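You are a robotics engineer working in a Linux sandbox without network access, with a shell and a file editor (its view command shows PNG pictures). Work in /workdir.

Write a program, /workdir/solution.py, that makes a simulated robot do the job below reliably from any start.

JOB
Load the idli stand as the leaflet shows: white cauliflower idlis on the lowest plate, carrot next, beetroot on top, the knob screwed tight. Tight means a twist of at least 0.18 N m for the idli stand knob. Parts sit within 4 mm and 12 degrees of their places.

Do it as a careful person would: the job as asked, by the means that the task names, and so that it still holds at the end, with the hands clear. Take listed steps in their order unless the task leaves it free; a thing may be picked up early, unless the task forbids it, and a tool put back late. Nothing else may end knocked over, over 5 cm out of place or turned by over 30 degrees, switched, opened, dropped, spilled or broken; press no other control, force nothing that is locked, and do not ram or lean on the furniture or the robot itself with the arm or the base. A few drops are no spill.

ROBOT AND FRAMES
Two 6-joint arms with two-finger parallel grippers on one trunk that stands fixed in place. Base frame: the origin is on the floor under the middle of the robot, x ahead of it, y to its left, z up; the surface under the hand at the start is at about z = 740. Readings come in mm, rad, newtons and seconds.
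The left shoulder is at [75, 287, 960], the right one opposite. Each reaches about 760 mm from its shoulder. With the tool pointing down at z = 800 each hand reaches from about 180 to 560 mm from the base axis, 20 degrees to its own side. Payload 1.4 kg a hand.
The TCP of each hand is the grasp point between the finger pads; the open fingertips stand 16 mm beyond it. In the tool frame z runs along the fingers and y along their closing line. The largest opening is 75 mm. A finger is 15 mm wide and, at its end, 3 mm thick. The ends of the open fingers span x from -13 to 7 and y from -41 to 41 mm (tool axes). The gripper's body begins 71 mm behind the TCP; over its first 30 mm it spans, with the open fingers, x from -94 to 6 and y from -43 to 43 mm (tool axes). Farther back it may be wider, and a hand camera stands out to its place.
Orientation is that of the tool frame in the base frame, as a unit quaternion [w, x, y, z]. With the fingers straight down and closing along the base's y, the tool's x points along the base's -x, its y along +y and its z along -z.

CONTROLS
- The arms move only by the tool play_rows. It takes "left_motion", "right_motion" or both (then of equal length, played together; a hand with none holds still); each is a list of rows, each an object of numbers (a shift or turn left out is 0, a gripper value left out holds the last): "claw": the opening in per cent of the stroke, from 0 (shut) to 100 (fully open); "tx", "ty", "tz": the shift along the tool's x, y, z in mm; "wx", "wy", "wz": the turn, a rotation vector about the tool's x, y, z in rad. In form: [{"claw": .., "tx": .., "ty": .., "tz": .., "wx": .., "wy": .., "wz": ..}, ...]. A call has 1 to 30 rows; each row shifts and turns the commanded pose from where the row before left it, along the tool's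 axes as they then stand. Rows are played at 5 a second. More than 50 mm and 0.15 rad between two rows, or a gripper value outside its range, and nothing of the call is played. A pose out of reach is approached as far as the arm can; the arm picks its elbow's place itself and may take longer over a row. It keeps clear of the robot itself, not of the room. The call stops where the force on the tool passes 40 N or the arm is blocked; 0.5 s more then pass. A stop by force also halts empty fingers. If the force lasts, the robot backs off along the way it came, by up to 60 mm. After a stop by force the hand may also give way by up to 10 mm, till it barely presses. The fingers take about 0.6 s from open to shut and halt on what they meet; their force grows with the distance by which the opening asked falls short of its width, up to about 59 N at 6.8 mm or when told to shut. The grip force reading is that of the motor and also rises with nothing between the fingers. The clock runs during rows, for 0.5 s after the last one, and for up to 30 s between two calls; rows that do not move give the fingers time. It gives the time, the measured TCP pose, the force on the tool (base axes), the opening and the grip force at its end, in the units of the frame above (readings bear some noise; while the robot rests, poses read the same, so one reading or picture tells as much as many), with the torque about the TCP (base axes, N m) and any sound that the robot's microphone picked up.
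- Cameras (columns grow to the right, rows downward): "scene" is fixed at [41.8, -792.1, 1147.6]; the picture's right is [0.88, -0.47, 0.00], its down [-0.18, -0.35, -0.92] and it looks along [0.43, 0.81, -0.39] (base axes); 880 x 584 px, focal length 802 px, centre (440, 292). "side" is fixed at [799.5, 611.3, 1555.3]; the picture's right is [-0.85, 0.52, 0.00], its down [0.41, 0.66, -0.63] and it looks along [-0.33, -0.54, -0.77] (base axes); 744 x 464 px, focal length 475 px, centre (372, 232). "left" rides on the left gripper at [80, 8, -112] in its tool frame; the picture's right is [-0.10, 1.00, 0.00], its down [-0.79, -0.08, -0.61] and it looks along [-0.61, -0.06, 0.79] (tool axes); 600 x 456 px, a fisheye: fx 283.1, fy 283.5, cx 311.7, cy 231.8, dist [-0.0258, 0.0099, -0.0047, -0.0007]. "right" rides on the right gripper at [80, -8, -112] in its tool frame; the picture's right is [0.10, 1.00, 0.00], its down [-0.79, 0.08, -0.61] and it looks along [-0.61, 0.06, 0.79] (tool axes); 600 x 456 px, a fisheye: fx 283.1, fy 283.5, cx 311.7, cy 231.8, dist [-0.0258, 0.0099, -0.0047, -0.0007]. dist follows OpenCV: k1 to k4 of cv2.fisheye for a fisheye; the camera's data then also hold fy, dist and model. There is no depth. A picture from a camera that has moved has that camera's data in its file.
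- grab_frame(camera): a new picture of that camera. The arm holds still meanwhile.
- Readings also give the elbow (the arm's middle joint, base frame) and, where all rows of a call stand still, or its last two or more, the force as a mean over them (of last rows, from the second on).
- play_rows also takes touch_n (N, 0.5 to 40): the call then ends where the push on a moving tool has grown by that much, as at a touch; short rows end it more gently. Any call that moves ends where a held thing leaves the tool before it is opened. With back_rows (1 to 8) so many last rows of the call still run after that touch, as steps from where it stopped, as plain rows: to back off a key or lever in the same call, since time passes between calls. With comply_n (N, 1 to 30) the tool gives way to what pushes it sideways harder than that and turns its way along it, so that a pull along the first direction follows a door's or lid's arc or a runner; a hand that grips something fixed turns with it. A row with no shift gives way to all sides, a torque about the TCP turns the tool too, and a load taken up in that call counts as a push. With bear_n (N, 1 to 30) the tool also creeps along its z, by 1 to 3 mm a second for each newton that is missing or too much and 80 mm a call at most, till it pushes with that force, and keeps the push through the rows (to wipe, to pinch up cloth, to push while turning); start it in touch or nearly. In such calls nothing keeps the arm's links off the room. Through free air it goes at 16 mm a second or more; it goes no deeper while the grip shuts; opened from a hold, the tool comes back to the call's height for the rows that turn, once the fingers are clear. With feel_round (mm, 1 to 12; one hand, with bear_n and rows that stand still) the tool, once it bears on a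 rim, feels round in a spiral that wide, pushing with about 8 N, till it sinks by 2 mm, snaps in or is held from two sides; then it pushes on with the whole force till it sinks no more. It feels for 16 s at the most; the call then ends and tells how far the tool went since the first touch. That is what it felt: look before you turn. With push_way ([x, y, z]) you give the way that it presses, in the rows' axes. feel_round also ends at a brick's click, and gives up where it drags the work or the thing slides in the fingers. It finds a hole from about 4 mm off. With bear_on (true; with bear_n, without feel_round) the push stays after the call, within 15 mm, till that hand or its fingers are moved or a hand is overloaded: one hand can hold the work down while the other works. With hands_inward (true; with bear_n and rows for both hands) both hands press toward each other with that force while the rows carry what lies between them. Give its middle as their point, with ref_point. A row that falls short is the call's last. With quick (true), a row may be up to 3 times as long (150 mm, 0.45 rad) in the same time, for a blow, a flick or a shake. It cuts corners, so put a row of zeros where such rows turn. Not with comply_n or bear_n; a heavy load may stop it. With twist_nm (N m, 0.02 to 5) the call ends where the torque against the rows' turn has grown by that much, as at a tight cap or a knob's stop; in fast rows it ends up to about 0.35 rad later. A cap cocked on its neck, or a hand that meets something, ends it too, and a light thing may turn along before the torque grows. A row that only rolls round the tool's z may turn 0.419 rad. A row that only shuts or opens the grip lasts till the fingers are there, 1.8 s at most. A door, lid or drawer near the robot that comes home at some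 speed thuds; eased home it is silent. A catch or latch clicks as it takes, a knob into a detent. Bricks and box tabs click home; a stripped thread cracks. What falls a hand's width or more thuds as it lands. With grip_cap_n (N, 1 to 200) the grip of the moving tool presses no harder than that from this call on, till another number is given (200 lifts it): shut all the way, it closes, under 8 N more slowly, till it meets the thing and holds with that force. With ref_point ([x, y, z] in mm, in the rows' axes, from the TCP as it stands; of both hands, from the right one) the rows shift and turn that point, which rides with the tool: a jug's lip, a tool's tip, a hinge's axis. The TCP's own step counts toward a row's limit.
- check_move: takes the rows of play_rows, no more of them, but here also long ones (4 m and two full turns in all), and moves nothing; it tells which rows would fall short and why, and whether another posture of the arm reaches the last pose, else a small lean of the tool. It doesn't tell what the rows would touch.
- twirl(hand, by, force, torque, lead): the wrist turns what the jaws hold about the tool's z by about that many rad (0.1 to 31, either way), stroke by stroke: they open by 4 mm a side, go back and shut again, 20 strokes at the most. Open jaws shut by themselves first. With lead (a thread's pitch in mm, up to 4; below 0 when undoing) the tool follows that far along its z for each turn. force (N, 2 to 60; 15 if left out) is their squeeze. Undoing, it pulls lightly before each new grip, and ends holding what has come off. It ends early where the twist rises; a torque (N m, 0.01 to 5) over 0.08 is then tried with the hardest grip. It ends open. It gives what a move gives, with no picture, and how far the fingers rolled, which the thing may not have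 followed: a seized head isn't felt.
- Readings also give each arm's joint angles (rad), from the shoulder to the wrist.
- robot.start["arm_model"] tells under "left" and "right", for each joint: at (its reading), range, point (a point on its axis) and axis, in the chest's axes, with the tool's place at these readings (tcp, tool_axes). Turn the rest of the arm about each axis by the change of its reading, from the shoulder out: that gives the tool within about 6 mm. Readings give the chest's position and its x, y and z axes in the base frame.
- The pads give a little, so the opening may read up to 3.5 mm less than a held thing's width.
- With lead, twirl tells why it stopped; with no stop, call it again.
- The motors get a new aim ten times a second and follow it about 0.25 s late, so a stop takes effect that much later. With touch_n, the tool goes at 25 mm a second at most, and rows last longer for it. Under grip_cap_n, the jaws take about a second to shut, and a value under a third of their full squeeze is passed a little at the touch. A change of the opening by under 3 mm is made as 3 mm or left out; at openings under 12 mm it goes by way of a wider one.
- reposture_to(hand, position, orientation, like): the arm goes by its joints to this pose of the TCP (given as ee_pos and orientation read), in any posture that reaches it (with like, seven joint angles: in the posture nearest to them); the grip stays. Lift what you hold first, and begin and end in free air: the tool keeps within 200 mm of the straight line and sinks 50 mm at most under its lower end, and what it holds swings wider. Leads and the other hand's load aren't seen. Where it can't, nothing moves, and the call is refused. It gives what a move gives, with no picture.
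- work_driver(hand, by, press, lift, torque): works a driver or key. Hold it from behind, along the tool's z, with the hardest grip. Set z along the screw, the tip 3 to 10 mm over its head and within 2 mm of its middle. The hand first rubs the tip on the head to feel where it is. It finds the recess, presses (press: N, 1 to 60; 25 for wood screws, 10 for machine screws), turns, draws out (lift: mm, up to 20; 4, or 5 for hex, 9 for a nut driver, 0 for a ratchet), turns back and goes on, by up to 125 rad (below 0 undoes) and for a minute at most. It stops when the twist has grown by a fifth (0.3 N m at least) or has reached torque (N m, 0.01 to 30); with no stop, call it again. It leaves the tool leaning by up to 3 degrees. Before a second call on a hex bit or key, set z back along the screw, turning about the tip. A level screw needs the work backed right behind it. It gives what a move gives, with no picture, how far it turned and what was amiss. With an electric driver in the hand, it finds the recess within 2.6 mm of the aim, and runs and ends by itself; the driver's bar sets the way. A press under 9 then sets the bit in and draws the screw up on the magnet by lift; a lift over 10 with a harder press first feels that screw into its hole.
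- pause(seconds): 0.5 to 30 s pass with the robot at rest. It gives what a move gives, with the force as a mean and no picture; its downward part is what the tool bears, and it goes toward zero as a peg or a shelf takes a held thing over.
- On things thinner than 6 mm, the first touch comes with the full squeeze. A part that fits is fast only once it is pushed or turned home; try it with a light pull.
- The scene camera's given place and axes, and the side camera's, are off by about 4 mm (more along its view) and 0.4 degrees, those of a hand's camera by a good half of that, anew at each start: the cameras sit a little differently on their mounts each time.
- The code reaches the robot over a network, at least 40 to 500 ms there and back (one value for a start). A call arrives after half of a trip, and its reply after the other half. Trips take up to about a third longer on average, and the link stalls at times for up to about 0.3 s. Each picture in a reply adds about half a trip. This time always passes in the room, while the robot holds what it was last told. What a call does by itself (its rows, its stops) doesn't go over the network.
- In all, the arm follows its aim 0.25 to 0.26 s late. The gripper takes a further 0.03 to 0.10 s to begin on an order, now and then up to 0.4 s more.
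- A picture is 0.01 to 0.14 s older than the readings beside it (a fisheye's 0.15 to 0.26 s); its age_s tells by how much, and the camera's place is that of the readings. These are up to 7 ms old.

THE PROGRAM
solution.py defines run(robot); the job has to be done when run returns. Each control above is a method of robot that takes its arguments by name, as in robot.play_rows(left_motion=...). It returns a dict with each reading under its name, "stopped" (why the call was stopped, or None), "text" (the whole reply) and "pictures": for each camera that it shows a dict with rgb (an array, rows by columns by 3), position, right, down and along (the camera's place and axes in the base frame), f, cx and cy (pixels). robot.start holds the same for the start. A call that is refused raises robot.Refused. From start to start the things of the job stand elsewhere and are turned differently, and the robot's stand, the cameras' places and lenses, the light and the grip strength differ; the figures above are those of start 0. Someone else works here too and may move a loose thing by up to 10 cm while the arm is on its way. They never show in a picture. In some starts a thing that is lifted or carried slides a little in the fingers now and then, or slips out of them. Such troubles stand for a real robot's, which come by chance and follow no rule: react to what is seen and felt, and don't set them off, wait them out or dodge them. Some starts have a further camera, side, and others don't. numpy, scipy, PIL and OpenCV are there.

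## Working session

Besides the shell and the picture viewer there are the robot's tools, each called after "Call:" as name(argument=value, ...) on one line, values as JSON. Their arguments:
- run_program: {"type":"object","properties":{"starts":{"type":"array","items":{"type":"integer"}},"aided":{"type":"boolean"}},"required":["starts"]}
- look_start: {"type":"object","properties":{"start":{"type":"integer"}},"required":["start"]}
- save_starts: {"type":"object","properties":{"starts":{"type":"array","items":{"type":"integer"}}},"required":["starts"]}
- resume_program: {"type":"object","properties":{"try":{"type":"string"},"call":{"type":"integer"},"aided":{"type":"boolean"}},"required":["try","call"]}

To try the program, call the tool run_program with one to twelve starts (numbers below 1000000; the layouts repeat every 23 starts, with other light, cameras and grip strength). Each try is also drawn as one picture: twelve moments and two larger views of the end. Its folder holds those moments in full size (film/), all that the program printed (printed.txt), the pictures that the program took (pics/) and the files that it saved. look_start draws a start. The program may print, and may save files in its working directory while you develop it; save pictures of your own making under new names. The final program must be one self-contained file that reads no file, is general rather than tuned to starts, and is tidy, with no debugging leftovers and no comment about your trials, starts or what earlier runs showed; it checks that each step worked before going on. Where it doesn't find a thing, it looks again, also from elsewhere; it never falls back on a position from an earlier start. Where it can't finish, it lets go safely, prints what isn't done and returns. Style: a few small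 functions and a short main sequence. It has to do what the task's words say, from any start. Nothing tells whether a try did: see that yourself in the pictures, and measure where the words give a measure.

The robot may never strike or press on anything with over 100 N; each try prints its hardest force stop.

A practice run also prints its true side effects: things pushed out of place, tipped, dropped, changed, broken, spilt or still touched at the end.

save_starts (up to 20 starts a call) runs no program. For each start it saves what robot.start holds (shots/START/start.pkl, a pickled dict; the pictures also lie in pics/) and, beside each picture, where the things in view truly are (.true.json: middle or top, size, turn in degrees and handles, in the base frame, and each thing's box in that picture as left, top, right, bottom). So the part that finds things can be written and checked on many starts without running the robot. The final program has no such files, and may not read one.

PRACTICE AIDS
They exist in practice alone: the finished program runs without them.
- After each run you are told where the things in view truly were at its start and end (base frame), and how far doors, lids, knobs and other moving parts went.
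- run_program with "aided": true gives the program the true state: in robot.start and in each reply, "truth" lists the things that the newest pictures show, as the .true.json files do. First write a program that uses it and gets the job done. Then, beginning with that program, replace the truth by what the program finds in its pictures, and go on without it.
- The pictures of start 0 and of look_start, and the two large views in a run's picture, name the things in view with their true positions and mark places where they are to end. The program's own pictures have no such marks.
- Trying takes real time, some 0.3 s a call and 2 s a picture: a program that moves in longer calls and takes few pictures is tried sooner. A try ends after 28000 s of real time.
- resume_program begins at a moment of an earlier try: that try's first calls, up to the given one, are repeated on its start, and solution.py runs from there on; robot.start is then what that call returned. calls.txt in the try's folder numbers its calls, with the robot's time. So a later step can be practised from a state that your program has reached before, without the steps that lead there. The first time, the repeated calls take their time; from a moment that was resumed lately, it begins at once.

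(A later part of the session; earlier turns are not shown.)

```bash
cd /workdir && wc -l src/*.py && cat src/a_head.py src/b_kin.py
```

```text
   37 src/a_head.py
  104 src/b_kin.py
  245 src/c_view.py
  203 src/d_map.py
  167 src/e_arm.py
  103 src/f_plan.py
  228 src/g_hold.py
  259 src/h_job.py
 1346 total
"""Load the idli stand: spacers, plates and idlis in the leaflet's order, then the knob.

Lengths are in mm and angles in rad. The motors' readings are several degrees off, so all planning
is done in a map that the hand cameras build together with an estimate of each arm's errors.
"""
from collections import Counter, namedtuple
from functools import partial
from itertools import product

import cv2
import numpy as np
from scipy import ndimage
from scipy.linalg import block_diag
from scipy.spatial import cKDTree
from scipy.spatial.transform import Rotation

TABLE = 740.0
UP = np.array([0.0, 0.0, 1.0])
DEG = np.pi / 180
QUARTER = np.pi / 2

# The parts in the leaflet's order. An idli goes by its colour.
COLOURS = ('white', 'carrot', 'beetroot')
PARTS = ['foot', *(name for colour in COLOURS for name in ['spacer', 'plate'] + 4 * [colour]), 'spacer', 'knob']

# Outline of each kind of thing as it lies: radius, height, half thickness (0 for a flat ring).
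SHAPES = {'plate': (81.2, 754.0, 0), 'foot': (61.2, 742.5, 0), 'idli': (26.4, 757.4, 13.6),
          'knob': (17.2, 764.0, 12.5), 'spacer': (11.3, 755.0, 0)}
TOPS = {'plate': 768.0, 'foot': 752.0, 'idli': 771.0, 'spacer': 756.0, 'knob': 772.0}
ROD_TOP, FIRST_SEAT = 911.0, 750.0
STACKED = {'spacer': 16.0, 'plate': 28.0}  # how much of the rod a part takes


class Trouble(Exception):
    """A step did not work."""


# ---------------------------------------------------------------- geometry of the arms

LOW = np.array([-2.583, -1.536, 0.55, -1.536, 0.035, -2.059])
HIGH = np.array([3.019, 2.059, 3.054, 1.536, 3.107, 2.059])
UPPER_ARM, FOREARM, FOREARM_BEND, WRIST, HAND = 264.0, 252.25, 0.2402, 74.0, np.array([44.0, 0, 166.3])


def rot(axis, angle):
    """Turn about the x, y or z axis (0, 1, 2)."""
    i, j, R = (axis + 1) % 3, (axis + 2) % 3, np.eye(3)
    R[i, i] = R[j, j] = np.cos(angle)
    R[j, i] = np.sin(angle)
    R[i, j] = -R[j, i]
    return R


def turn(vector):
    return cv2.Rodrigues(np.array(vector, float))[0]


def turn_of(R):
    return Rotation.from_matrix(R).as_rotvec()


def wrap(angle, period=2 * np.pi):
    return (angle + period / 2) % period - period / 2


def ring(n):
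    angles = np.arange(n) * 2 * np.pi / n
    return np.c_[np.cos(angles), np.sin(angles), np.zeros(n)]


def grid(spans, counts):
    """All points of an even grid around zero."""
    lines = [np.linspace(-span, span, n) for span, n in zip(spans, counts)]
    return np.stack(np.meshgrid(*lines), -1).reshape(-1, len(lines))


def apart(a, b):
    """Distance on the table."""
    return np.hypot(a[0] - b[0], a[1] - b[1])


def bearing(a, b):
    """Direction on the table from a to b."""
    return np.arctan2(b[1] - a[1], b[0] - a[0])


def tool(heading, lean=0.0):
    """Fingers down, the camera's side toward heading and raised by lean."""
    return rot(2, heading) @ rot(1, -lean) @ np.diag([1.0, -1.0, -1.0])


def shoulder(side):
    return np.array([60.0, 300.0 * side, 960.0])


def forward(side, q):
    """The tool's place and axes, and the places of the joints between shoulder and hand."""
    R = rot(2, -side * q[0])
    joints = [shoulder(side) + 20 * R[:, 0]]
    for pitch, length in zip(np.cumsum(q[1:4]) - [0, FOREARM_BEND, 0], (UPPER_ARM, FOREARM, WRIST)):
        joints.append(joints[-1] + length * (R @ [np.sin(pitch), 0, np.cos(pitch)]))
    R = R @ rot(1, q[1:4].sum()) @ rot(0, -side * (q[4] - np.pi / 2)) @ rot(2, -side * q[5])
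    return joints[-1] + R @ HAND, R, joints


def inverse(side, p, R):
    """Joint angles for a pose of the tool; the elbow is stretched where it is too far."""
    w = p - R @ HAND - shoulder(side)
    azimuth = np.arctan2(w[1], w[0])
    M = rot(2, -azimuth) @ R
    pitch, yaw = np.arctan2(M[0, 2], M[2, 2]) % (2 * np.pi), -np.arcsin(np.clip(M[1, 2], -1, 1))
    N = (rot(1, pitch) @ rot(0, yaw)).T @ M
    r, h = np.hypot(w[0], w[1]) - 20 - WRIST * np.sin(pitch), w[2] - WRIST * np.cos(pitch)
    bend = np.arccos(np.clip((r * r + h * h - UPPER_ARM ** 2 - FOREARM ** 2) / (2 * UPPER_ARM * FOREARM), -1, 1))
    lift = np.arctan2(r, h) - np.arctan2(FOREARM * np.sin(bend), UPPER_ARM + FOREARM * np.cos(bend))
    elbow = bend + FOREARM_BEND
    return np.array([-side * azimuth, lift, elbow, pitch - lift - elbow, np.pi / 2 - side * yaw,
                     -side * np.arctan2(N[1, 0], N[0, 0])])


def leeway(q):
    """How far the joints are from their limits."""
    return min((q - LOW).min(), (HIGH - q).min())


def limited(q):
    """The nearest angles that the joints can take."""
    return np.clip(q, LOW + 0.02, HIGH - 0.02)


def weight_torques(side, q, load):
    """Rough torque (N m) of the arm's own weight and a load (N) on its four middle joints."""
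    p, R, joints = forward(side, q)
    masses = [(1.3, (joints[0] + joints[1]) / 2), (1.0, (joints[1] + joints[2]) / 2), (0.6, joints[3]),
              (0.7, p - R @ [44, 0, 110]), (load / 9.8, p)]
    swung = rot(2, -side * q[0])
    axes = [swung[:, 1]] * 3 + [-side * (swung @ rot(1, q[1:4].sum()))[:, 0]]
    moments = [sum(m * (c - joint) for m, c in masses[i:]) for i, joint in enumerate(joints)]
    return np.array([9.8e-3 * (m[0] * a[1] - m[1] * a[0]) for m, a in zip(moments, axes)])
```

```bash
cd /workdir && cat src/c_view.py
```

```text
# ---------------------------------------------------------------- pictures

# For each kind, the band of radii that is not green and the band around it that is, in shares of its radius.
BANDS = {'plate': (0.5, 0.92, 1.06, 1.25), 'foot': (0.4, 0.9, 1.08, 1.3), 'idli': (0, 0.8, 1.2, 1.5),
         'knob': (0, 0.8, 1.3, 1.7), 'spacer': (0.55, 0.95, 1.3, 1.9)}
# The steam holes of a plate whose square hole lies along the axes, and its cups.
DOTS = np.concatenate([np.array([[56, 0, 1], [65.6, 6.8, 1], [65.6, -6.8, 1], [73.6, 0, 1], [72.2, 14, 1],
                                 [72.2, -14, 1]]) @ rot(2, k * np.pi / 2) for k in range(4)])
CUPS = 48.5 * ring(8)[1::2] + 4 * UP


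class Sighting:
    """A thing as fitted in one picture: quality is the share of its outline that fits, seen the share in view."""

    def __init__(self, kind, c, cov, quality=1.0, seen=1.0, axes=None):
        self.name, self.kind, self.c, self.cov = kind, kind, c, cov + 0.2 ** 2 * np.eye(3)
        self.quality, self.seen, self.axes = quality, seen, axes


class View:
    """A hand camera's picture, with the camera's place t and axes R in the map."""

    def __init__(self, picture, mount, gap, load):
        self.lens, (self.t, self.R) = picture, mount
        self.rgb = cv2.GaussianBlur(picture['rgb'].astype(np.float32), (0, 0), 0.6)
        self.beside_fingers = self.free = self.beside_gripper(gap)
        if load is not None:
            self.free = cv2.fillConvexPoly(self.free.copy(), cv2.convexHull(np.int32(self.project(load))), 0)
        red, green, blue = cv2.split(self.rgb)
        other = (2 * red + blue) / 3
        ratio = (cv2.GaussianBlur(other, (0, 0), 0.7) + 2) / (cv2.GaussianBlur(green, (0, 0), 0.7) + 2)
        table = (self.beside_fingers > 0) & (ratio < 0.92) & (ratio > 0.6) & (blue > 0.62 * green) & (green > 45) & (red < green)
        usual, self.level = (np.median(ratio[table]), np.median(green[table])) if table.sum() > 200 else (0.8, 150)
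        self.hue = ratio / usual - 1
        self.tint = (other - usual * green) / self.level
        self.grey = green / self.level
        dark = np.clip((0.45 - self.grey) / 0.1, 0, 1) * (self.hue > -0.08)
        self.solid = np.maximum(np.clip((self.hue - 0.04) / 0.08, 0, 1), dark).astype(np.float32)
        self.spots = cKDTree(np.r_[self.dark_spots(), [[-99, -99]]])

    def project(self, points):
        X, lens = (np.asarray(points) - self.t) @ self.R, self.lens
        r = np.hypot(X[..., 0], X[..., 1]) + 1e-9
        angle = np.minimum(np.arctan2(r, X[..., 2]), 1.5)
        scale = angle * np.polyval([*lens['dist'][::-1], 1], angle * angle) / r
        return np.stack([lens['f'] * scale * X[..., 0] + lens['cx'], lens['fy'] * scale * X[..., 1] + lens['cy']], -1)

    @staticmethod
    def at(image, pixels):
        """The image's values at these pixels."""
        flat = np.asarray(pixels, np.float32).reshape(len(pixels), -1, 2)
        values = cv2.remap(image, flat[..., 0], flat[..., 1], cv2.INTER_LINEAR)
        return values.reshape(pixels.shape[:-1] + image.shape[2:])

    def beside_gripper(self, gap):
        """1 where the picture shows the room, 0 on the gripper and the lens's dark border."""
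        mask = np.zeros(self.rgb.shape[:2], np.uint8)
        finger = np.array([[7, 0, 16], [7, 3, 16], [7, 7, -5], [7, 29, -48], [7, 29, -64], [-90, 20, -64],
                           [-90, -1, -64], [-5, 0, 16]]) + [0, gap / 2, 0]
        body = [[7, y, -56] for y in np.linspace(-44, 44, 5)] + [[7, 44, -200], [7, -44, -200]]
        for part in (finger, finger * [1, -1, 1], body):
            cv2.fillPoly(mask, [np.int32(self.project(part))], 1)
        rows, columns = np.indices(mask.shape)
        mask[np.hypot(columns - self.lens['cx'], rows - self.lens['cy']) > 1.04 * self.lens['f']] = 1
        mask[[0, -1]] = mask[:, [0, -1]] = 1
        return 1 - cv2.dilate(mask, np.ones((7, 7), np.uint8)).astype(np.float32)

    def outline(self, kind, c):
        """Points on the outline that such a thing has with its middle at c."""
        radius, _, half = SHAPES[kind]
        circle = ring(96 if radius > 40 else 40)
        if not half:
            return c + radius * circle
        size = np.array([radius, radius, half])
        eye = (self.t - c) / size
        distance = np.linalg.norm(eye)
        eye = eye / distance
        across = np.cross(eye, [0.3, 0.9, 0])
        across /= np.linalg.norm(across)
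        rim = circle @ np.array([across, np.cross(eye, across), eye])
        return c + size * (eye / distance + np.sqrt(max(1 - distance ** -2, 0.01)) * rim)

    @staticmethod
    def normals(pixels):
        """The outward directions of a closed line of pixels."""
        along = np.roll(pixels, -1, 0) - np.roll(pixels, 1, 0)
        normals = np.c_[along[:, 1], -along[:, 0]] / (np.linalg.norm(along, axis=1)[:, None] + 1e-9)
        return normals * np.sign(np.sum(normals * (pixels - pixels.mean(0))))

    def edges(self, kind, c, reach):
        """Where the thing gives way to green near its expected outline: pixels, normals, found, in view."""
        pixels = self.project(self.outline(kind, c))
        normals, steps = self.normals(pixels), np.arange(-reach - 3, reach + 3.01, 0.5)
        rays = pixels[:, None] + steps[:, None] * normals[:, None]
        value = self.at(-self.grey if kind == 'knob' else self.tint, rays)
        green, free = 1 - self.at(self.solid, rays), self.at(self.free, rays) > 0.5
        drop = value[:, 4:-8] + value[:, 5:-7] - value[:, 7:-5] - value[:, 8:-4]
        i, k = np.arange(len(rays)), np.argmax(drop * (0.05 + green[:, 12:]) * (1.05 - green[:, 3:-9]), 1)
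        for _ in range(2):
            k = np.clip(k, 1, drop.shape[1] - 2)
            k += np.argmax([drop[i, k - 1], drop[i, k], drop[i, k + 1]], 0) - 1
        k = np.clip(k, 1, drop.shape[1] - 2)
        before, peak, after = drop[i, k - 1], drop[i, k], drop[i, k + 1]
        offset = steps[k + 6] + 0.5 * np.clip(0.5 * (before - after) / np.minimum(before - 2 * peak + after, -1e-6), -1, 1)
        seen = free[:, len(steps) // 2]
        found = seen & free[i, k + 6] & (green[i, k + 12] > 0.4) & (peak > 0.03)
        return pixels + offset[:, None] * normals, normals, found, seen

    def fit(self, kind, guess, rough=6.0, slack=6.0):
        """Fit the outline from a guess that is about rough off on the table and slack in height."""
        c = np.array(guess, float)
        scale = self.lens['f'] / np.linalg.norm(c - self.t)
        for reach in (np.clip(round(rough * scale), 4, 16), 4, 3):
            pixels, normals, found, seen = self.edges(kind, c, reach)
            if found.mean() < 0.25:
                return None
            for tolerance in (reach / 2, reach / 4, 0.6, 0.6):
                errors = [np.sum((self.project(self.outline(kind, c + d)) - pixels) * normals, 1) for d in 0.1 * np.eye(4, 3)]
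                error = errors.pop()
                J = 10 * (errors - error).T
                weights = found / (1 + (error / tolerance) ** 2) ** 2
                c -= np.linalg.solve(J.T @ (weights[:, None] * J) + np.diag([1e-3, 1e-3, slack ** -2]),
                                     J.T @ (weights * error) + UP * (c - guess) / slack ** 2)
            if np.linalg.norm(c - guess) > 3 * (rough + slack):
                return None
        good = found & (abs(error) < 1 + 0.01 * SHAPES[kind][0] * scale)
        if good.mean() < 0.25:
            return None
        J = np.c_[J, np.ones(len(J))][good]
        cov = np.linalg.inv(J.T @ J * 100 / len(good) + np.diag([1e-4, 1e-4, 1e-4, 0.4 ** -2]))[:3, :3]
        return Sighting(kind, c, cov, good.sum() / max(seen.sum(), 1), seen.mean())

    def inside(self, image, c, radius):
        """The image's median over a level disc, or None where the disc is mostly hidden."""
        pixels = self.project(c + np.concatenate([radius * k * ring(12) for k in (0.3, 0.65, 1)]))
        free = self.at(self.free, pixels) > 0.5
        return np.median(self.at(image, pixels)[free], 0) if free.mean() > 0.5 else None

    def colour(self, c, radius=15):
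        """'white', 'carrot', 'beetroot', 'dark' or 'green' around c; None where hidden."""
        rgb = self.inside(self.rgb, c, radius)
        if rgb is None:
            return None
        red, green, blue = rgb / self.level
        if red > 1.5 * green and blue > 0.9 * green:
            return 'beetroot'
        if red > 1.15 * green and blue < 0.75 * green:
            return 'carrot'
        if self.inside(self.solid, c, radius) < 0.5:
            return 'green'
        return 'dark' if green < 0.6 else 'white'

    def guesses(self, searched, step=2.5):
        """Places where a disc stands out from the green, for each searched (kind, height)."""
        span = min(1.9 * (self.t[2] - TABLE), 480)
        line, height = np.arange(-span, span, step), 754.0
        cells = np.stack([*np.meshgrid(self.t[0] + line, self.t[1] + line), np.full((len(line),) * 2, height)], -1)
        pixels = self.project(cells)
        free = self.at(self.free, pixels)
        solid = self.at(self.solid, pixels) * free
        for kind, z in searched:
            bands, least = BANDS[kind], 0.3 if kind == 'spacer' else 0.5
            shrink = (self.t[2] - z) / (self.t[2] - height)
            if shrink < 0.35:
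                continue
            radius = SHAPES[kind][0] / shrink / step
            n = int(radius * bands[3]) + 1
            distance = np.hypot(*np.mgrid[-n:n + 1, -n:n + 1]) / radius
            discs = [np.float32((distance >= a) & (distance <= b)) for a, b in (bands[:2], bands[2:])]
            shown, filled = ([cv2.filter2D(m, -1, d / d.sum(), borderType=0) for d in discs] for m in (free, solid))
            score = (filled[0] / (shown[0] + 0.02) - filled[1] / (shown[1] + 0.02)) * (np.minimum(*shown) > 0.35)
            for c in cells[(score > least) & (score == ndimage.maximum_filter(score, int(1.2 * radius) | 1))]:
                yield kind, self.t + (c - self.t) * shrink

    def sightings(self, expected, searched, slack):
        """The things that show well, from the expected (kind, place) and from a search of the picture."""
        found = []
        for i, (kind, guess) in enumerate([*expected, *self.guesses(searched)]):
            radius, _, half = SHAPES[kind]
            if any(apart(guess, s.c) < SHAPES[s.kind][0] for s in found) or apart(guess, self.t) > 2.2 * (self.t[2] - guess[2]):
                continue
            s = self.fit(kind, guess, 4 + 0.08 * radius, slack)
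            if s and (s.quality < 0.7 or s.seen < 0.5):
                s = s if i < len(expected) and s.quality > 0.55 and s.seen > 0.3 and apart(s.c, guess) < 6 else None
            if kind == 'plate':
                s = self.level_plate(s.c if s else guess, 1.5 if s else 7.5) or s
            if s and abs(s.c[2] - guess[2]) < 2.5 * slack:
                colour = self.colour(s.c + 0.6 * half * UP, 0.6 * radius)
                if colour in {'idli': COLOURS, 'knob': ('dark', 'white')}.get(kind, [colour]):
                    s.name = colour if kind == 'idli' else kind
                    found.append(s)
        self.raw = found  #dev
        for s in found: s.t, s.R = self.t, self.R  #dev
        return found

    def locate(self, rims, span):
        """The level shift that puts these closed lines on the best edges, whatever is behind, and how good those are."""
        image = (np.log(self.rgb + 20) @ [[0, 0, 1.5], [1, 3, -1.5], [0, -3, 0]]).astype(np.float32)
        points, shift = np.concatenate(rims), np.zeros(3)
        normals = 1.2 * np.concatenate([self.normals(self.project(rim)) for rim in rims])
        for reach in (span, 0.7):
            shifts = shift + grid([reach, reach, 0], (25, 25, 1))
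            pixels = self.project(points + shifts[:, None])
            step = np.linalg.norm(self.at(image, pixels - normals) - self.at(image, pixels + normals), axis=-1)
            free = self.at(self.beside_fingers, pixels)
            score = (free * np.tanh(step / 0.25)).sum(1) / (free.sum(1) + 4)
            shift = shifts[score.argmax()]
        return shift, score.max()

    def dark_spots(self):
        """The middles of the small dark spots in the picture."""
        around = cv2.morphologyEx(self.grey, cv2.MORPH_CLOSE, cv2.getStructuringElement(cv2.MORPH_ELLIPSE, (13, 13)))
        depth = cv2.GaussianBlur(1 - self.grey / (around + 0.05), (0, 0), 1.2) * self.beside_fingers
        labels, _ = ndimage.label((depth > 0.17) & (depth > 0.6 * cv2.dilate(depth, np.ones((7, 7), np.uint8))))
        small = [i + 1 for i, box in enumerate(ndimage.find_objects(labels)) if max(labels[box].shape) < 13]
        return np.reshape(ndimage.center_of_mass(depth, labels, small), (-1, 2))[:, ::-1]

    def plate(self, c, axes, guesses, spread):
        """A sighting of a plate by its steam holes, or None.

        The guesses are shifts and turns from c and axes; spread tells how large these usually are."""
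        def holes(x):
            turns = Rotation.from_rotvec(x[..., 3:]).as_matrix() @ axes
            return self.project(c + x[..., None, :3] + DOTS @ turns.swapaxes(-1, -2))
        x = guesses[np.minimum(self.spots.query(holes(guesses), distance_upper_bound=6)[0], 6).sum(1).argmin()]
        for tolerance in (3, 3, 2, 2, 1.5, 1, 1):
            pixels = holes(x + np.r_[np.diag(spread) / 100, [np.zeros(6)]])
            errors, nearest = self.spots.query(pixels[-1])
            weights = np.repeat(1 / (1 + (errors / tolerance) ** 2) ** 2, 2)
            J = 100 * (pixels[:-1] - pixels[-1]).reshape(6, -1)
            cov = np.linalg.inv(J * weights @ J.T + 0.2 * np.eye(6))
            x = x + spread * (cov @ (J @ (weights * (self.spots.data[nearest] - pixels[-1]).ravel()) - 0.2 * x / spread))
        if (errors < 1.2).sum() >= 10:
            return Sighting('plate', c + x[:3], (cov * np.outer(spread, spread))[:3, :3], axes=turn(x[3:]) @ axes)
        return None

    def level_plate(self, c, span):
        """A sighting of a level plate within span of c, however it is turned; None where its holes do not show."""
        if np.linalg.norm(c - self.t) > 320 or self.inside(self.grey, c, 60) is None:
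            return None
        count = round(span / 1.5) + 1
        return self.plate(c, np.eye(3), grid([span, span, 0, 0, 0, QUARTER / 2], (count, count, 1, 1, 1, 41)),
                          np.array([6, 6, 6, 0.01, 0.01, 1]))
```

```bash
cd /workdir && cat src/d_map.py
```

```text
# ---------------------------------------------------------------- the map and the arms' errors

# An arm's errors: joint offsets, what is left of them near the present posture, bending under
# weight, shift and tilt of its mount, and shift and turn of its camera.
OFFSET, LOCAL, BENDING, SHIFT, TILT, CAMERA_SHIFT, CAMERA_TURN = map(
    slice, (0, 6, 12, 16, 19, 21, 24), (6, 12, 16, 19, 21, 24, 27))
USUAL_ERRORS = np.r_[0, 0.008, np.zeros(10), 0.0008, 0.0005, 0.008, 0.012, 0, 0, -3, 0, -0.018, 0, 0, -2, np.zeros(3)]
ERROR_SPREAD = np.r_[0.008, 0.01, 0.01, 0.055, 0.04, 0.055, 0.002, 0.0015, 0.0015, 0.004, 0.004, 0.005,
                     0.0006, 0.0012, 0.004, 0.01, 14, 7, 5, 0.005, 0.008, 2.5, 2.5, 3, 0.004, 0.004, 0.002]
ERRORS = len(USUAL_ERRORS)
CELL = 4.0
CELLS = np.stack(np.meshgrid(np.arange(140, 760, CELL), np.arange(-640, 640, CELL), [TABLE], indexing='ij'), -1)[:, :, 0]


class Thing:
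    """A thing in the map."""

    def __init__(self, world, name):
        self.world, self.name, self.kind = world, name, 'idli' if name in COLOURS else name
        self.slot = np.arange(len(world.x), len(world.x) + 3)
        self.sightings, self.last_seen, self.yaw, self.failed_headings = 0, -1, None, []

    @property
    def c(self):
        return self.world.x[self.slot]

    @property
    def in_view(self):
        """Whether the newest picture shows it."""
        return self.last_seen == self.world.looks

    def note(self, sighting, counts):
        self.sightings, self.last_seen = self.sightings + counts, self.world.looks
        if sighting.axes is not None:
            yaw = np.arctan2(sighting.axes[1, 0], sighting.axes[0, 0])
            self.yaw = yaw if self.yaw is None else self.yaw + wrap(yaw - self.yaw, QUARTER)


class World:
    """A Kalman filter over both arms' errors and the places of the things."""

    def __init__(self):
        self.x, self.P = np.tile(USUAL_ERRORS, 2), np.diag(np.tile(ERROR_SPREAD, 2) ** 2)
        self.things, self.looks, self.todo = [], 0, list(PARTS)
        self.bare, self.back = np.zeros(CELLS.shape[:2]), 620.0  # where the table showed; how far it is surely free
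        self.site = self.stand = None  # the stand's place of work; once it is there, its foot or top plate
        self.seat, self.filled = FIRST_SEAT, []  # the top of the stack on the rod; the top plate's cups in use

    def loose(self, *names):
        """The well-seen things with these names that lie on the table, the nearest to the site first."""
        things = [t for t in self.things if t.name in names and t.sightings > 1 and t is not self.stand]
        return things if self.site is None else sorted(things, key=lambda t: apart(t.c, self.site))

    def missing(self):
        """The names of the parts that are still needed and not in the map."""
        return Counter(self.todo) - Counter(t.name for t in self.loose(*PARTS))

    def cup(self, index):
        """The middle of an idli that sits in this cup of the top plate."""
        return self.stand.c + rot(2, self.stand.yaw) @ CUPS[index]

    def add(self, name, c, spread=(60, 60, 0.5)):
        thing = Thing(self, name)
        self.x, self.P = np.r_[self.x, c], np.pad(self.P, (0, 3))
        self.P[thing.slot, thing.slot] = np.square(spread)
        self.things.append(thing)
        return thing

    def loosen(self, thing, spread):
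        """Allow for the thing having been nudged."""
        self.P[thing.slot[:2], thing.slot[:2]] += spread ** 2

    def fade(self, slot, keep, spread):
        """Forget part of what is known about these states."""
        self.x[slot] *= keep
        self.P[slot] *= keep
        self.P[:, slot] *= keep
        self.P[slot, slot] += (1 - keep ** 2) * spread ** 2

    def compare(self, pairs, arm, view, sway, blur):
        """For (thing, sighting) pairs: how they differ, how that depends on the state, and its noise."""
        H, noise = np.zeros((3 * len(pairs), len(self.x))), np.zeros((3 * len(pairs),) * 2)
        for i, (thing, s) in enumerate(pairs):
            rows = slice(3 * i, 3 * i + 3)
            H[rows, arm.slot] = -sway[:3] - np.cross(sway[3:].T, s.c - view.t).T
            H[rows, thing.slot] = np.eye(3)
            noise[rows, rows] = s.cov * blur ** 2
        return np.ravel([s.c - thing.c for thing, s in pairs]), H, noise

    def correct(self, difference, H, noise):
        gain = np.linalg.solve(H @ self.P @ H.T + noise, H @ self.P).T
        self.x = self.x + gain @ difference
        self.P = self.P - gain @ H @ self.P
        self.P = (self.P + self.P.T) / 2

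    def pair_up(self, sightings, reach):
        """Pair sightings with known things within reach, by the shift on which most of them agree."""
        near = [(t, s) for s in sightings for t in self.things if t.name == s.name and np.linalg.norm(t.c - s.c) < reach]
        offsets = np.reshape([(s.c - t.c)[:2] for t, s in near], (-1, 2))
        gaps = np.linalg.norm(offsets - np.r_[[[0, 0]], offsets][:, None], axis=2)
        gaps = gaps[np.argmax((gaps < 18).sum(1) + 2 * (np.arange(len(gaps)) == 0))]
        pairs = {}
        for i in gaps.argsort():
            thing, s = near[i]
            if gaps[i] < 40 and thing not in pairs and s not in pairs.values():
                pairs[thing] = s
        return list(pairs.items())

    def agreeing(self, pairs, compare):
        """The pairs without those that disagree with the others or with what is known."""
        pairs = list(pairs)
        while pairs:
            difference, H, noise = compare(pairs)
            W = np.linalg.inv(H @ self.P @ H.T + noise)
            pulls = (W @ difference).reshape(-1, 3)
            misfits = [p @ np.linalg.solve(W[3 * i:3 * i + 3, 3 * i:3 * i + 3], p) for i, p in enumerate(pulls)]
            if max(misfits) < 25:
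                break
            pairs.pop(np.argmax(misfits))
        return pairs

    def find(self, arm, view, sway):
        """The sightings in a picture, and the (kind, height) that it was searched for."""
        lift = sway[2] + np.cross(sway[3:].T, 150 * view.R[:, 2])[:, 2]
        slack = 4 + 2 * np.sqrt(lift @ self.P[np.ix_(arm.slot, arm.slot)] @ lift)
        searched = [(kind, shape[1]) for kind, shape in SHAPES.items()]
        if self.stand and self.stand.kind == 'plate':
            searched.insert(0, ('plate', self.stand.c[2]))
        expected = sorted(((t.kind, t.c) for t in self.things), key=lambda e: (-SHAPES[e[0]][0], -e[1][2]))
        return [s for s in view.sightings(expected, searched, slack) if distances(s.c).min() < CELL], searched

    def take_in(self, arm, view, blur):
        """Correct the map by a picture; with a blur above 1 only roughly."""
        view.t, view.R, sway = arm.camera()
        sightings, searched = self.find(arm, view, sway)
        compare = partial(self.compare, arm=arm, view=view, sway=sway, blur=blur)
        pairs = self.pair_up(sightings, 35 if blur == 1 else 110)
        if 2 * len(self.agreeing(pairs, compare)) < sum(apart(t.c, s.c) < 15 for t, s in pairs):
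            self.P[arm.slot, arm.slot] += (0.2 * ERROR_SPREAD) ** 2  # it is the arm that is off, not the things
            dev.log('   doubt arm', [s.c - t.c for t, s in pairs])  #dev
        unmoved, owners = dict(self.agreeing(pairs, compare)), {s: t for t, s in pairs}
        for s in sightings:
            if s.quality > 0.8 and s.seen > 0.6 and owners.get(s) not in unmoved:
                if s in owners:
                    self.loosen(owners[s], 30)
                    dev.log('   nudged', s.name, s.c - owners[s].c)  #dev
                else:
                    height = min((z for kind, z in searched if kind == s.kind), key=lambda z: abs(z - s.c[2]))
                    pairs.append((self.add(s.name, [*s.c[:2], height]), s))
        pairs = self.agreeing(pairs, compare)
        if pairs:
            self.correct(*compare(pairs))
        for thing, s in pairs:
            thing.note(s, blur == 1)
            if thing.sightings > 2:
                self.back = max(self.back, thing.c[0] + SHAPES[thing.kind][0] + 25)
        view.t, view.R, _ = arm.camera()
        self.prune(view)
        view.pairs = pairs  #dev

    def prune(self, view):
        """Forget things where the picture shows bare green or another thing."""
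        shown = [t for t in self.things if t.in_view]
        for thing in self.things[:]:
            radius = SHAPES[thing.kind][0]
            if thing not in shown:
                replaced = any(apart(t.c, thing.c) < 0.7 * (radius + SHAPES[t.kind][0]) for t in shown)
                cover = view.inside(view.solid, thing.c, 0.8 * radius)
                gone = cover is not None and cover < 0.1 and apart(thing.c, view.t) < view.t[2] - TABLE
                if replaced or gone:
                    self.things.remove(thing)
                    dev.log('   pruned', thing.name, thing.c, thing.sightings, replaced)  #dev
        if self.stand and self.stand not in self.things:
            self.follow_stand()

    def follow_stand(self):
        """If the stand shows elsewhere, take that for its place."""
        for thing in self.things:
            if thing.name == self.stand.name and abs(thing.c[2] - self.stand.c[2]) < 12:
                thing.yaw = self.stand.yaw if thing.yaw is None else thing.yaw
                self.stand = thing

    def note_table(self, view):
        """Count for each cell of the table how often it showed as bare table top."""
        pixels = view.project(CELLS)
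        near = np.linalg.norm(CELLS - view.t, axis=-1) < 2.2 * (view.t[2] - TABLE)
        green = (abs(view.at(view.hue, pixels) + 0.02) < 0.08) & (view.at(view.grey, pixels) > 0.45)
        self.bare += near & green & (view.at(view.free, pixels) > 0.5)

    def room(self):
        """For each cell, how far the bare table reaches around it, with the loose steel parts taken away."""
        bare = self.bare > 0
        for thing in self.things:
            if thing.kind != 'idli':
                bare |= distances(thing.c) < SHAPES[thing.kind][0] + 8
        return CELL * ndimage.distance_transform_edt(np.pad(ndimage.median_filter(bare, 3), 1))[1:-1, 1:-1]


def distances(c):
    """From each cell of the table to c."""
    return np.hypot(CELLS[..., 0] - c[0], CELLS[..., 1] - c[1])
```

```bash
cd /workdir && cat src/e_arm.py src/f_plan.py
```

```text
# ---------------------------------------------------------------- moving an arm

FRICTION = np.array([0.003, 0.012, 0.008, 0.008, 0.008, 0.0065])  # how far each joint trails its aim
PLAY = np.array([0.0027, 0, 0, 0, 0.001, 0.0012])  # of the gears that no weight holds to one side
STIFFNESS = 1000 * np.array([80, 80, 80, 10, 10, 10])  # N mm per rad
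PAD = np.array([0.0, 0.0, 9.0])  # where the fingers hold things, in the tool's axes


class Arm:
    """One arm. Poses are those of its pads in the map; q is what the motors read, aim what they are told."""

    def __init__(self, robot, name, world):
        self.robot, self.name, self.world = robot, name, world
        self.side = 1 if name == 'left' else -1
        self.slot = np.arange(ERRORS) + (ERRORS if name == 'right' else 0)
        self.q = self.aim = self.q_looked = np.delete(robot.start[name + '_joint angles'], 2)
        self.play, self.friction, self.weight, self.held = np.zeros(6), FRICTION, 0.0, None
        self.note(robot.start)
        p, R, _ = forward(self.side, self.q)
        camera = robot.start['pictures'][name]
        axes = Rotation.from_matrix(np.transpose([camera[k] for k in ('right', 'down', 'along')])).as_matrix()
        self.mount = R.T @ (camera['position'] - p) - PAD, R.T @ axes

    def pass_through(self, q):
        self.q, self.play = q, np.clip(self.play + q - self.q, -PLAY, PLAY)

    def note(self, reply):
        """Take over the readings of a reply."""
        self.pass_through(np.delete(reply[self.name + '_joint angles'], 2))
        self.gap, self.twist = reply[self.name + '_finger_gap'], reply[self.name + '_wrist_torque'][2]
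        self.reply = reply  #dev

    def pose(self, q=None, errors=None):
        """Where the pads truly are, and the tool's axes, when the motors read q."""
        e = self.world.x[self.slot] if errors is None else errors
        q = self.q if q is None else q
        true = q + e[OFFSET] + e[LOCAL] - np.clip(self.play + q - self.q, -PLAY, PLAY)
        true[1:5] += e[BENDING] * weight_torques(self.side, q, self.weight)
        p, R, _ = forward(self.side, true)
        tilt, base = turn([*e[TILT], 0]), shoulder(self.side)
        return base + e[SHIFT] + tilt @ (p + R @ PAD - base), tilt @ R

    def solve(self, p, R):
        """What the motors have to read for this pose."""
        e, base = self.world.x[self.slot], shoulder(self.side)
        tilt = turn([*e[TILT], 0])
        q = inverse(self.side, base + (p - R @ PAD - base - e[SHIFT]) @ tilt, tilt.T @ R) - e[OFFSET] - e[LOCAL]
        q[1:5] -= e[BENDING] * weight_torques(self.side, q, self.weight)
        return q + np.clip(self.play + 5 * (q - self.q + self.play), -PLAY, PLAY)

    def levers(self, q):
        """How the tool moves with each joint: a row a joint."""
        return np.array([forward(self.side, q + d)[0] - forward(self.side, q - d)[0] for d in np.eye(6) / 200]) * 100

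    def sag(self, q):
        """How far the aim has to lead for the soft joints to bear the load."""
        return self.weight * self.levers(q)[:, 2] / STIFFNESS

    def camera_on_hand(self, e):
        return self.mount[0] + e[CAMERA_SHIFT], turn(e[CAMERA_TURN]) @ self.mount[1]

    def camera(self):
        """The camera's place and axes, and how both sway with each of the arm's errors."""
        def place(e):
            (p, R), (t, S) = self.pose(errors=e), self.camera_on_hand(e)
            return p + R @ t, R @ S
        errors = self.world.x[self.slot]
        t, R = place(errors)
        sway = [np.r_[u - t, turn_of(S @ R.T)] for u, S in map(place, errors + np.diag(ERROR_SPREAD / 100))]
        return t, R, np.array(sway).T * 100 / ERROR_SPREAD

    def look(self):
        """Take a picture and correct the map by it."""
        world, picture = self.world, self.robot.grab_frame(camera=self.name)['pictures'][self.name]
        world.fade(self.slot[LOCAL], 0.9 * np.exp(-np.linalg.norm(self.q - self.q_looked)), ERROR_SPREAD[LOCAL])
        self.q_looked, world.looks = self.q, world.looks + 1
        t, R = self.camera_on_hand(world.x[self.slot])
        view = View(picture, (t + PAD, R), self.gap, self.held.hull() + PAD if self.held else None)
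        doubt = np.sqrt(np.diag(world.P)[self.slot[OFFSET]]).max()
        for blur in (10, 4, 1) if doubt > 0.015 else (1,):
            world.take_in(self, view, blur)
        world.note_table(view)
        if self.held:
            self.held.measure(view, *self.pose())
        dev.looked(self, view)  #dev
        return view

    def jump(self, q):
        """Go to these readings by the joints, which also makes the aim known again."""
        p, R, _ = forward(self.side, q)
        orientation = np.roll(Rotation.from_matrix(R).as_quat(), 1).tolist()
        self.note(self.robot.reposture_to(hand=self.name, position=p.tolist(), orientation=orientation))
        self.aim = q

    def play_rows(self, aims, claw=None, **options):
        """Send the motors through these aims, a row for each."""
        for start in range(0, len(aims), 30):
            rows, (p, R, _) = [], forward(self.side, self.aim)
            for aim in aims[start:start + 30]:
                next_p, next_R, _ = forward(self.side, aim)
                step = np.r_[R.T @ (next_p - p), turn_of(R.T @ next_R)]
                rows.append(dict(zip(('tx', 'ty', 'tz', 'wx', 'wy', 'wz'), step.tolist())))
                p, R = next_p, next_R
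            if claw is not None:
                rows[0]['claw'] = claw
            reply = self.robot.play_rows(**{self.name + '_motion': rows}, **options)
            if len(rows) > 6 and not reply['stopped']:
                for passed in aims[start:start + len(rows) - 3]:
                    self.pass_through(passed + np.clip(self.q - passed, -FRICTION, FRICTION))
            self.aim = aim
            self.note(reply)
            self.check(reply['stopped'])

    def check(self, stopped):
        """Raise Trouble if a move was stopped or the load is gone."""
        if stopped:
            self.jump(self.q)
        if self.held and self.gap < self.held.width - 4:
            load, self.held, self.weight = self.held, None, 0.0
            raise Trouble(f'the {load.kind} slipped out of the fingers')
        if stopped:
            raise Trouble(stopped)

    def follow(self, path, step=40.0):
        """Go through these readings in rows no longer than step, leading each joint by its friction."""
        aims, q, aim = [], self.q, self.aim
        lead = np.clip(self.aim - self.q - self.sag(self.q), -2.5 * self.friction, 2.5 * self.friction)
        for goal in path:
            way, far = np.sign(goal - q), abs(goal - q)
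            needed = way * np.where(far > 0.015, self.friction, np.maximum(self.friction, way * lead))
            lead = np.where(far > 0.001, needed, np.clip(lead, -0.7 * self.friction, 0.7 * self.friction))
            change = np.clip(goal + lead + self.sag(goal), LOW, HIGH) - aim
            poses = [forward(self.side, aim + k * change) for k in np.linspace(0, 1, 5)]
            size = max(max(np.linalg.norm(b[0] - a[0]) / step, np.linalg.norm(turn_of(a[1].T @ b[1])) / 0.135)
                       for a, b in zip(poses, poses[1:]))
            aims += [aim + k * change for k in np.linspace(0, 1, int(4 * size) + 2)[1:]]
            q, aim = goal, aim + change
        self.play_rows(aims + aims[-1:])
        trailing = np.clip(way * (aim - self.q - self.sag(self.q)), 0.4 * FRICTION, 2 * FRICTION)
        self.friction = self.friction + 0.2 * (far > 0.04) * (trailing - self.friction)

    def line(self, p, R, step=30.0):
        """Move straight to p."""
        start = self.pose()[0]
        path = [self.solve(point, R) for point in np.linspace(start, p, int(np.linalg.norm(p - start) / step) + 2)[1:]]
        if min(map(leeway, path)) < -0.02:
            raise Trouble('a pose is out of reach')
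        self.follow(path, step + 8)

    def settle(self, p, R, within=1.2, height=1.8):
        """Nudge the tool until it is at the pose; the last bit with the wrist, which moves most finely."""
        for _ in range(6):
            at, axes = self.pose()
            dev.log('   settle', at - p, turn_of(axes @ R.T) / DEG)  #dev
            if abs(at[2] - p[2]) > height or apart(at, p) > 3 + within or np.linalg.norm(turn_of(axes.T @ R)) > 0.02:
                self.follow([self.solve(p, R)])
            elif apart(at, p) > within:
                nudge = np.linalg.solve(self.levers(self.q)[3:5, :2].T, (p - at)[:2])
                self.follow([self.q + np.r_[0, 0, 0, nudge, 0]])
            else:
                return

    def grip(self, opening, force=200):
        """Open or shut the fingers to this width."""
        self.play_rows([self.aim], claw=float(np.clip(opening / 0.75, 0, 100)), grip_cap_n=force)


# ---------------------------------------------------------------- keeping clear

PARKED = np.array([280, 420, 980.0])  # the left hand's place of rest
SHELF = 165.0, 900.0  # front and top of what the arms stand on


def hand_balls(gap):
    """Balls (x, y, z, radius) that cover the hand, in the tool's axes from the pads."""
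    def row(a, b, n):
        return np.linspace(a, b, n)
    finger = np.concatenate([row([7, 0, 16, 0], [7, 0, -58, 0], 12), row([7, 3, 16, 0], [7, 7, -5, 0], 3),
                             row([7, 7, -5, 0], [7, 29, -50, 0], 5), row([-5, 0, 16, 0], [-45, 0, -35, 0], 8),
                             row([-5, 3, 16, 0], [-45, 20, -35, 0], 6), row([-55, 10, -50, 9], [-85, 12, -58, 9], 4)])
    finger[:, 1] += gap / 2
    rails = [[x, y, -68, 10] for x in np.linspace(-84, -3, 8) for y in np.linspace(-33, 33, 7)]
    motor = [*row([-44, 0, -100, 31], [-44, 0, -190, 33], 6), [-82, 0, -95, 16]]
    camera = [*row([-10, 0, -122, 7], [70, 0, -122, 9], 10), [86, 0, -121, 21]]
    return np.concatenate([finger, finger * [1, -1, 1, 1], rails, motor, camera]) - [*PAD, 0]


def obstacles(arm, but=None):
    """Upright cylinders (x, y, radius, top) around the other arm and the things in the map."""
    world, other = arm.world, -arm.side
    found = [[*shoulder(other)[:2], 80, 1300], [PARKED[0], PARKED[1] * other, 110, 1300]]
    for t in {*world.things, world.stand} - {but, None}:
        if t.kind == 'plate':
            found += [[*t.c[:2], 81, t.c[2] - 7], [*t.c[:2], 12, t.c[2] + 14]]
        else:
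            found.append([*t.c[:2], SHAPES[t.kind][0], t.c[2] + TOPS[t.kind] - SHAPES[t.kind][1]])
        if t.kind == 'foot' or t is world.stand:
            found += [[*t.c[:2], 6.5, ROD_TOP], [*t.c[:2], 17 if world.seat > ROD_TOP else 12, world.seat]]
    return np.array(found + [[*world.cup(i)[:2], 27, world.cup(i)[2] + 11] for i in world.filled])


def clearance(arm, q, balls, cylinders):
    """How near the hand, its load and the forearm come to the table, the things and what lies behind them."""
    p, R = arm.pose(q)
    read, _, joints = forward(arm.side, q)
    outward = rot(2, -arm.side * q[0]) @ rot(1, q[1:4].sum()) @ [-1, 0, 0]  # where the wrist's motor stands out
    links = np.r_[joints[3] + np.outer([0, 40, 72], outward), np.linspace(joints[2], joints[1], 5)] + p - R @ PAD - read
    c, radius = np.r_[p + balls[:, :3] @ R.T, links], np.r_[balls[:, 3], np.full(len(links), 44)]
    beside = np.hypot(c[:, :1] - cylinders[:, 0], c[:, 1:2] - cylinders[:, 1]) - cylinders[:, 2]
    above = c[:, 2:] - cylinders[:, 3]
    things = np.where((beside > 0) & (above > 0), np.hypot(beside, above), np.maximum(beside, above)).min(1)
    shelf = np.maximum(c[:, 0] - SHELF[0], c[:, 2] - SHELF[1])
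    behind = arm.world.back + 0.4 * (c[:, 2] - TABLE) - c[:, 0]
    return (np.min([things, shelf, behind, c[:, 2] - TABLE + 12], 0) - radius).min()


def awkwardness(arm, points, R, balls, cylinders):
    """A cost of having the pads at these points: infinite where the arm cannot or would touch something."""
    qs = [arm.solve(point, R) for point in points]
    slack = min(map(leeway, qs))
    if slack < 0.06:
        return np.inf
    clear = min(clearance(arm, q, balls, cylinders) for q in qs)
    return np.inf if clear < 2 else 0.3 / min(slack, 0.4) + 20 / min(clear, 25)


def within_reach(arm, p, R):
    """Readings for the pose, or for the nearest one toward the arm's comfortable range."""
    outward = (p - shoulder(arm.side)) * [1, 1, 0]
    outward *= 1 - 330 / np.linalg.norm(outward)
    qs = [arm.solve(p - share * outward, R) for share in np.linspace(0, 1, 11)]
    return limited(next((q for q in qs if leeway(q) > -0.15 and q[2] > LOW[2]), qs[-1]))


def climb(arm, p, R, height):
    """Readings from p straight up to the height, as well as the arm can."""
    heights = np.linspace(p[2], height, int((height - p[2]) / 45) + 2)[1:] if height > p[2] + 8 else []
    return [within_reach(arm, np.r_[p[:2], z], R) for z in heights]


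def travel(arm, p, R):
    """Go to a pose by the lowest way that keeps clear of everything."""
    goal, cylinders, balls = arm.solve(p, R), obstacles(arm), hand_balls(arm.gap)
    if leeway(goal) < 0:
        raise Trouble('a place is out of reach')
    if arm.held:
        balls = np.r_[balls, np.pad(arm.held.hull(), ((0, 0), (0, 1)))]
    ends = [(arm.pose(q)[0], clearance(arm, q, balls, cylinders) - 3) for q in (arm.q, goal)]

    def is_clear(q, margin):
        needed = min(clear + 0.1 * np.linalg.norm(arm.pose(q)[0] - end) for end, clear in ends)
        return clearance(arm, q, balls, cylinders) > min(needed, margin)
    for margin, height in product((25, 8), (0, 850, 900, 965, 1000, 1050)):
        way = [arm.q, *climb(arm, *arm.pose(), height), *climb(arm, p, R, height)[::-1], goal]
        steps = np.concatenate([np.linspace(a, b, int(abs(b - a).max() / 0.04) + 2)[1:] for a, b in zip(way, way[1:])])
        if all(is_clear(q, margin) for q in steps):
            dev.log('  travel', arm.name, p, 'margin', margin, 'height', height, 'ends', [e[1] for e in ends])  #dev
            return arm.follow(way[1:], 35 if arm.held else 45)
    raise Trouble('there is no clear way for the hand')


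def park(arms, but=None):
    """Take the arms out of the way."""
    for arm in arms:
        place = PARKED * [1, arm.side, 1]
        if arm is not but and np.linalg.norm(arm.pose()[0] - place) > 30:
            travel(arm, place, tool(np.pi, -0.15))
            arm.jump(arm.q)
```

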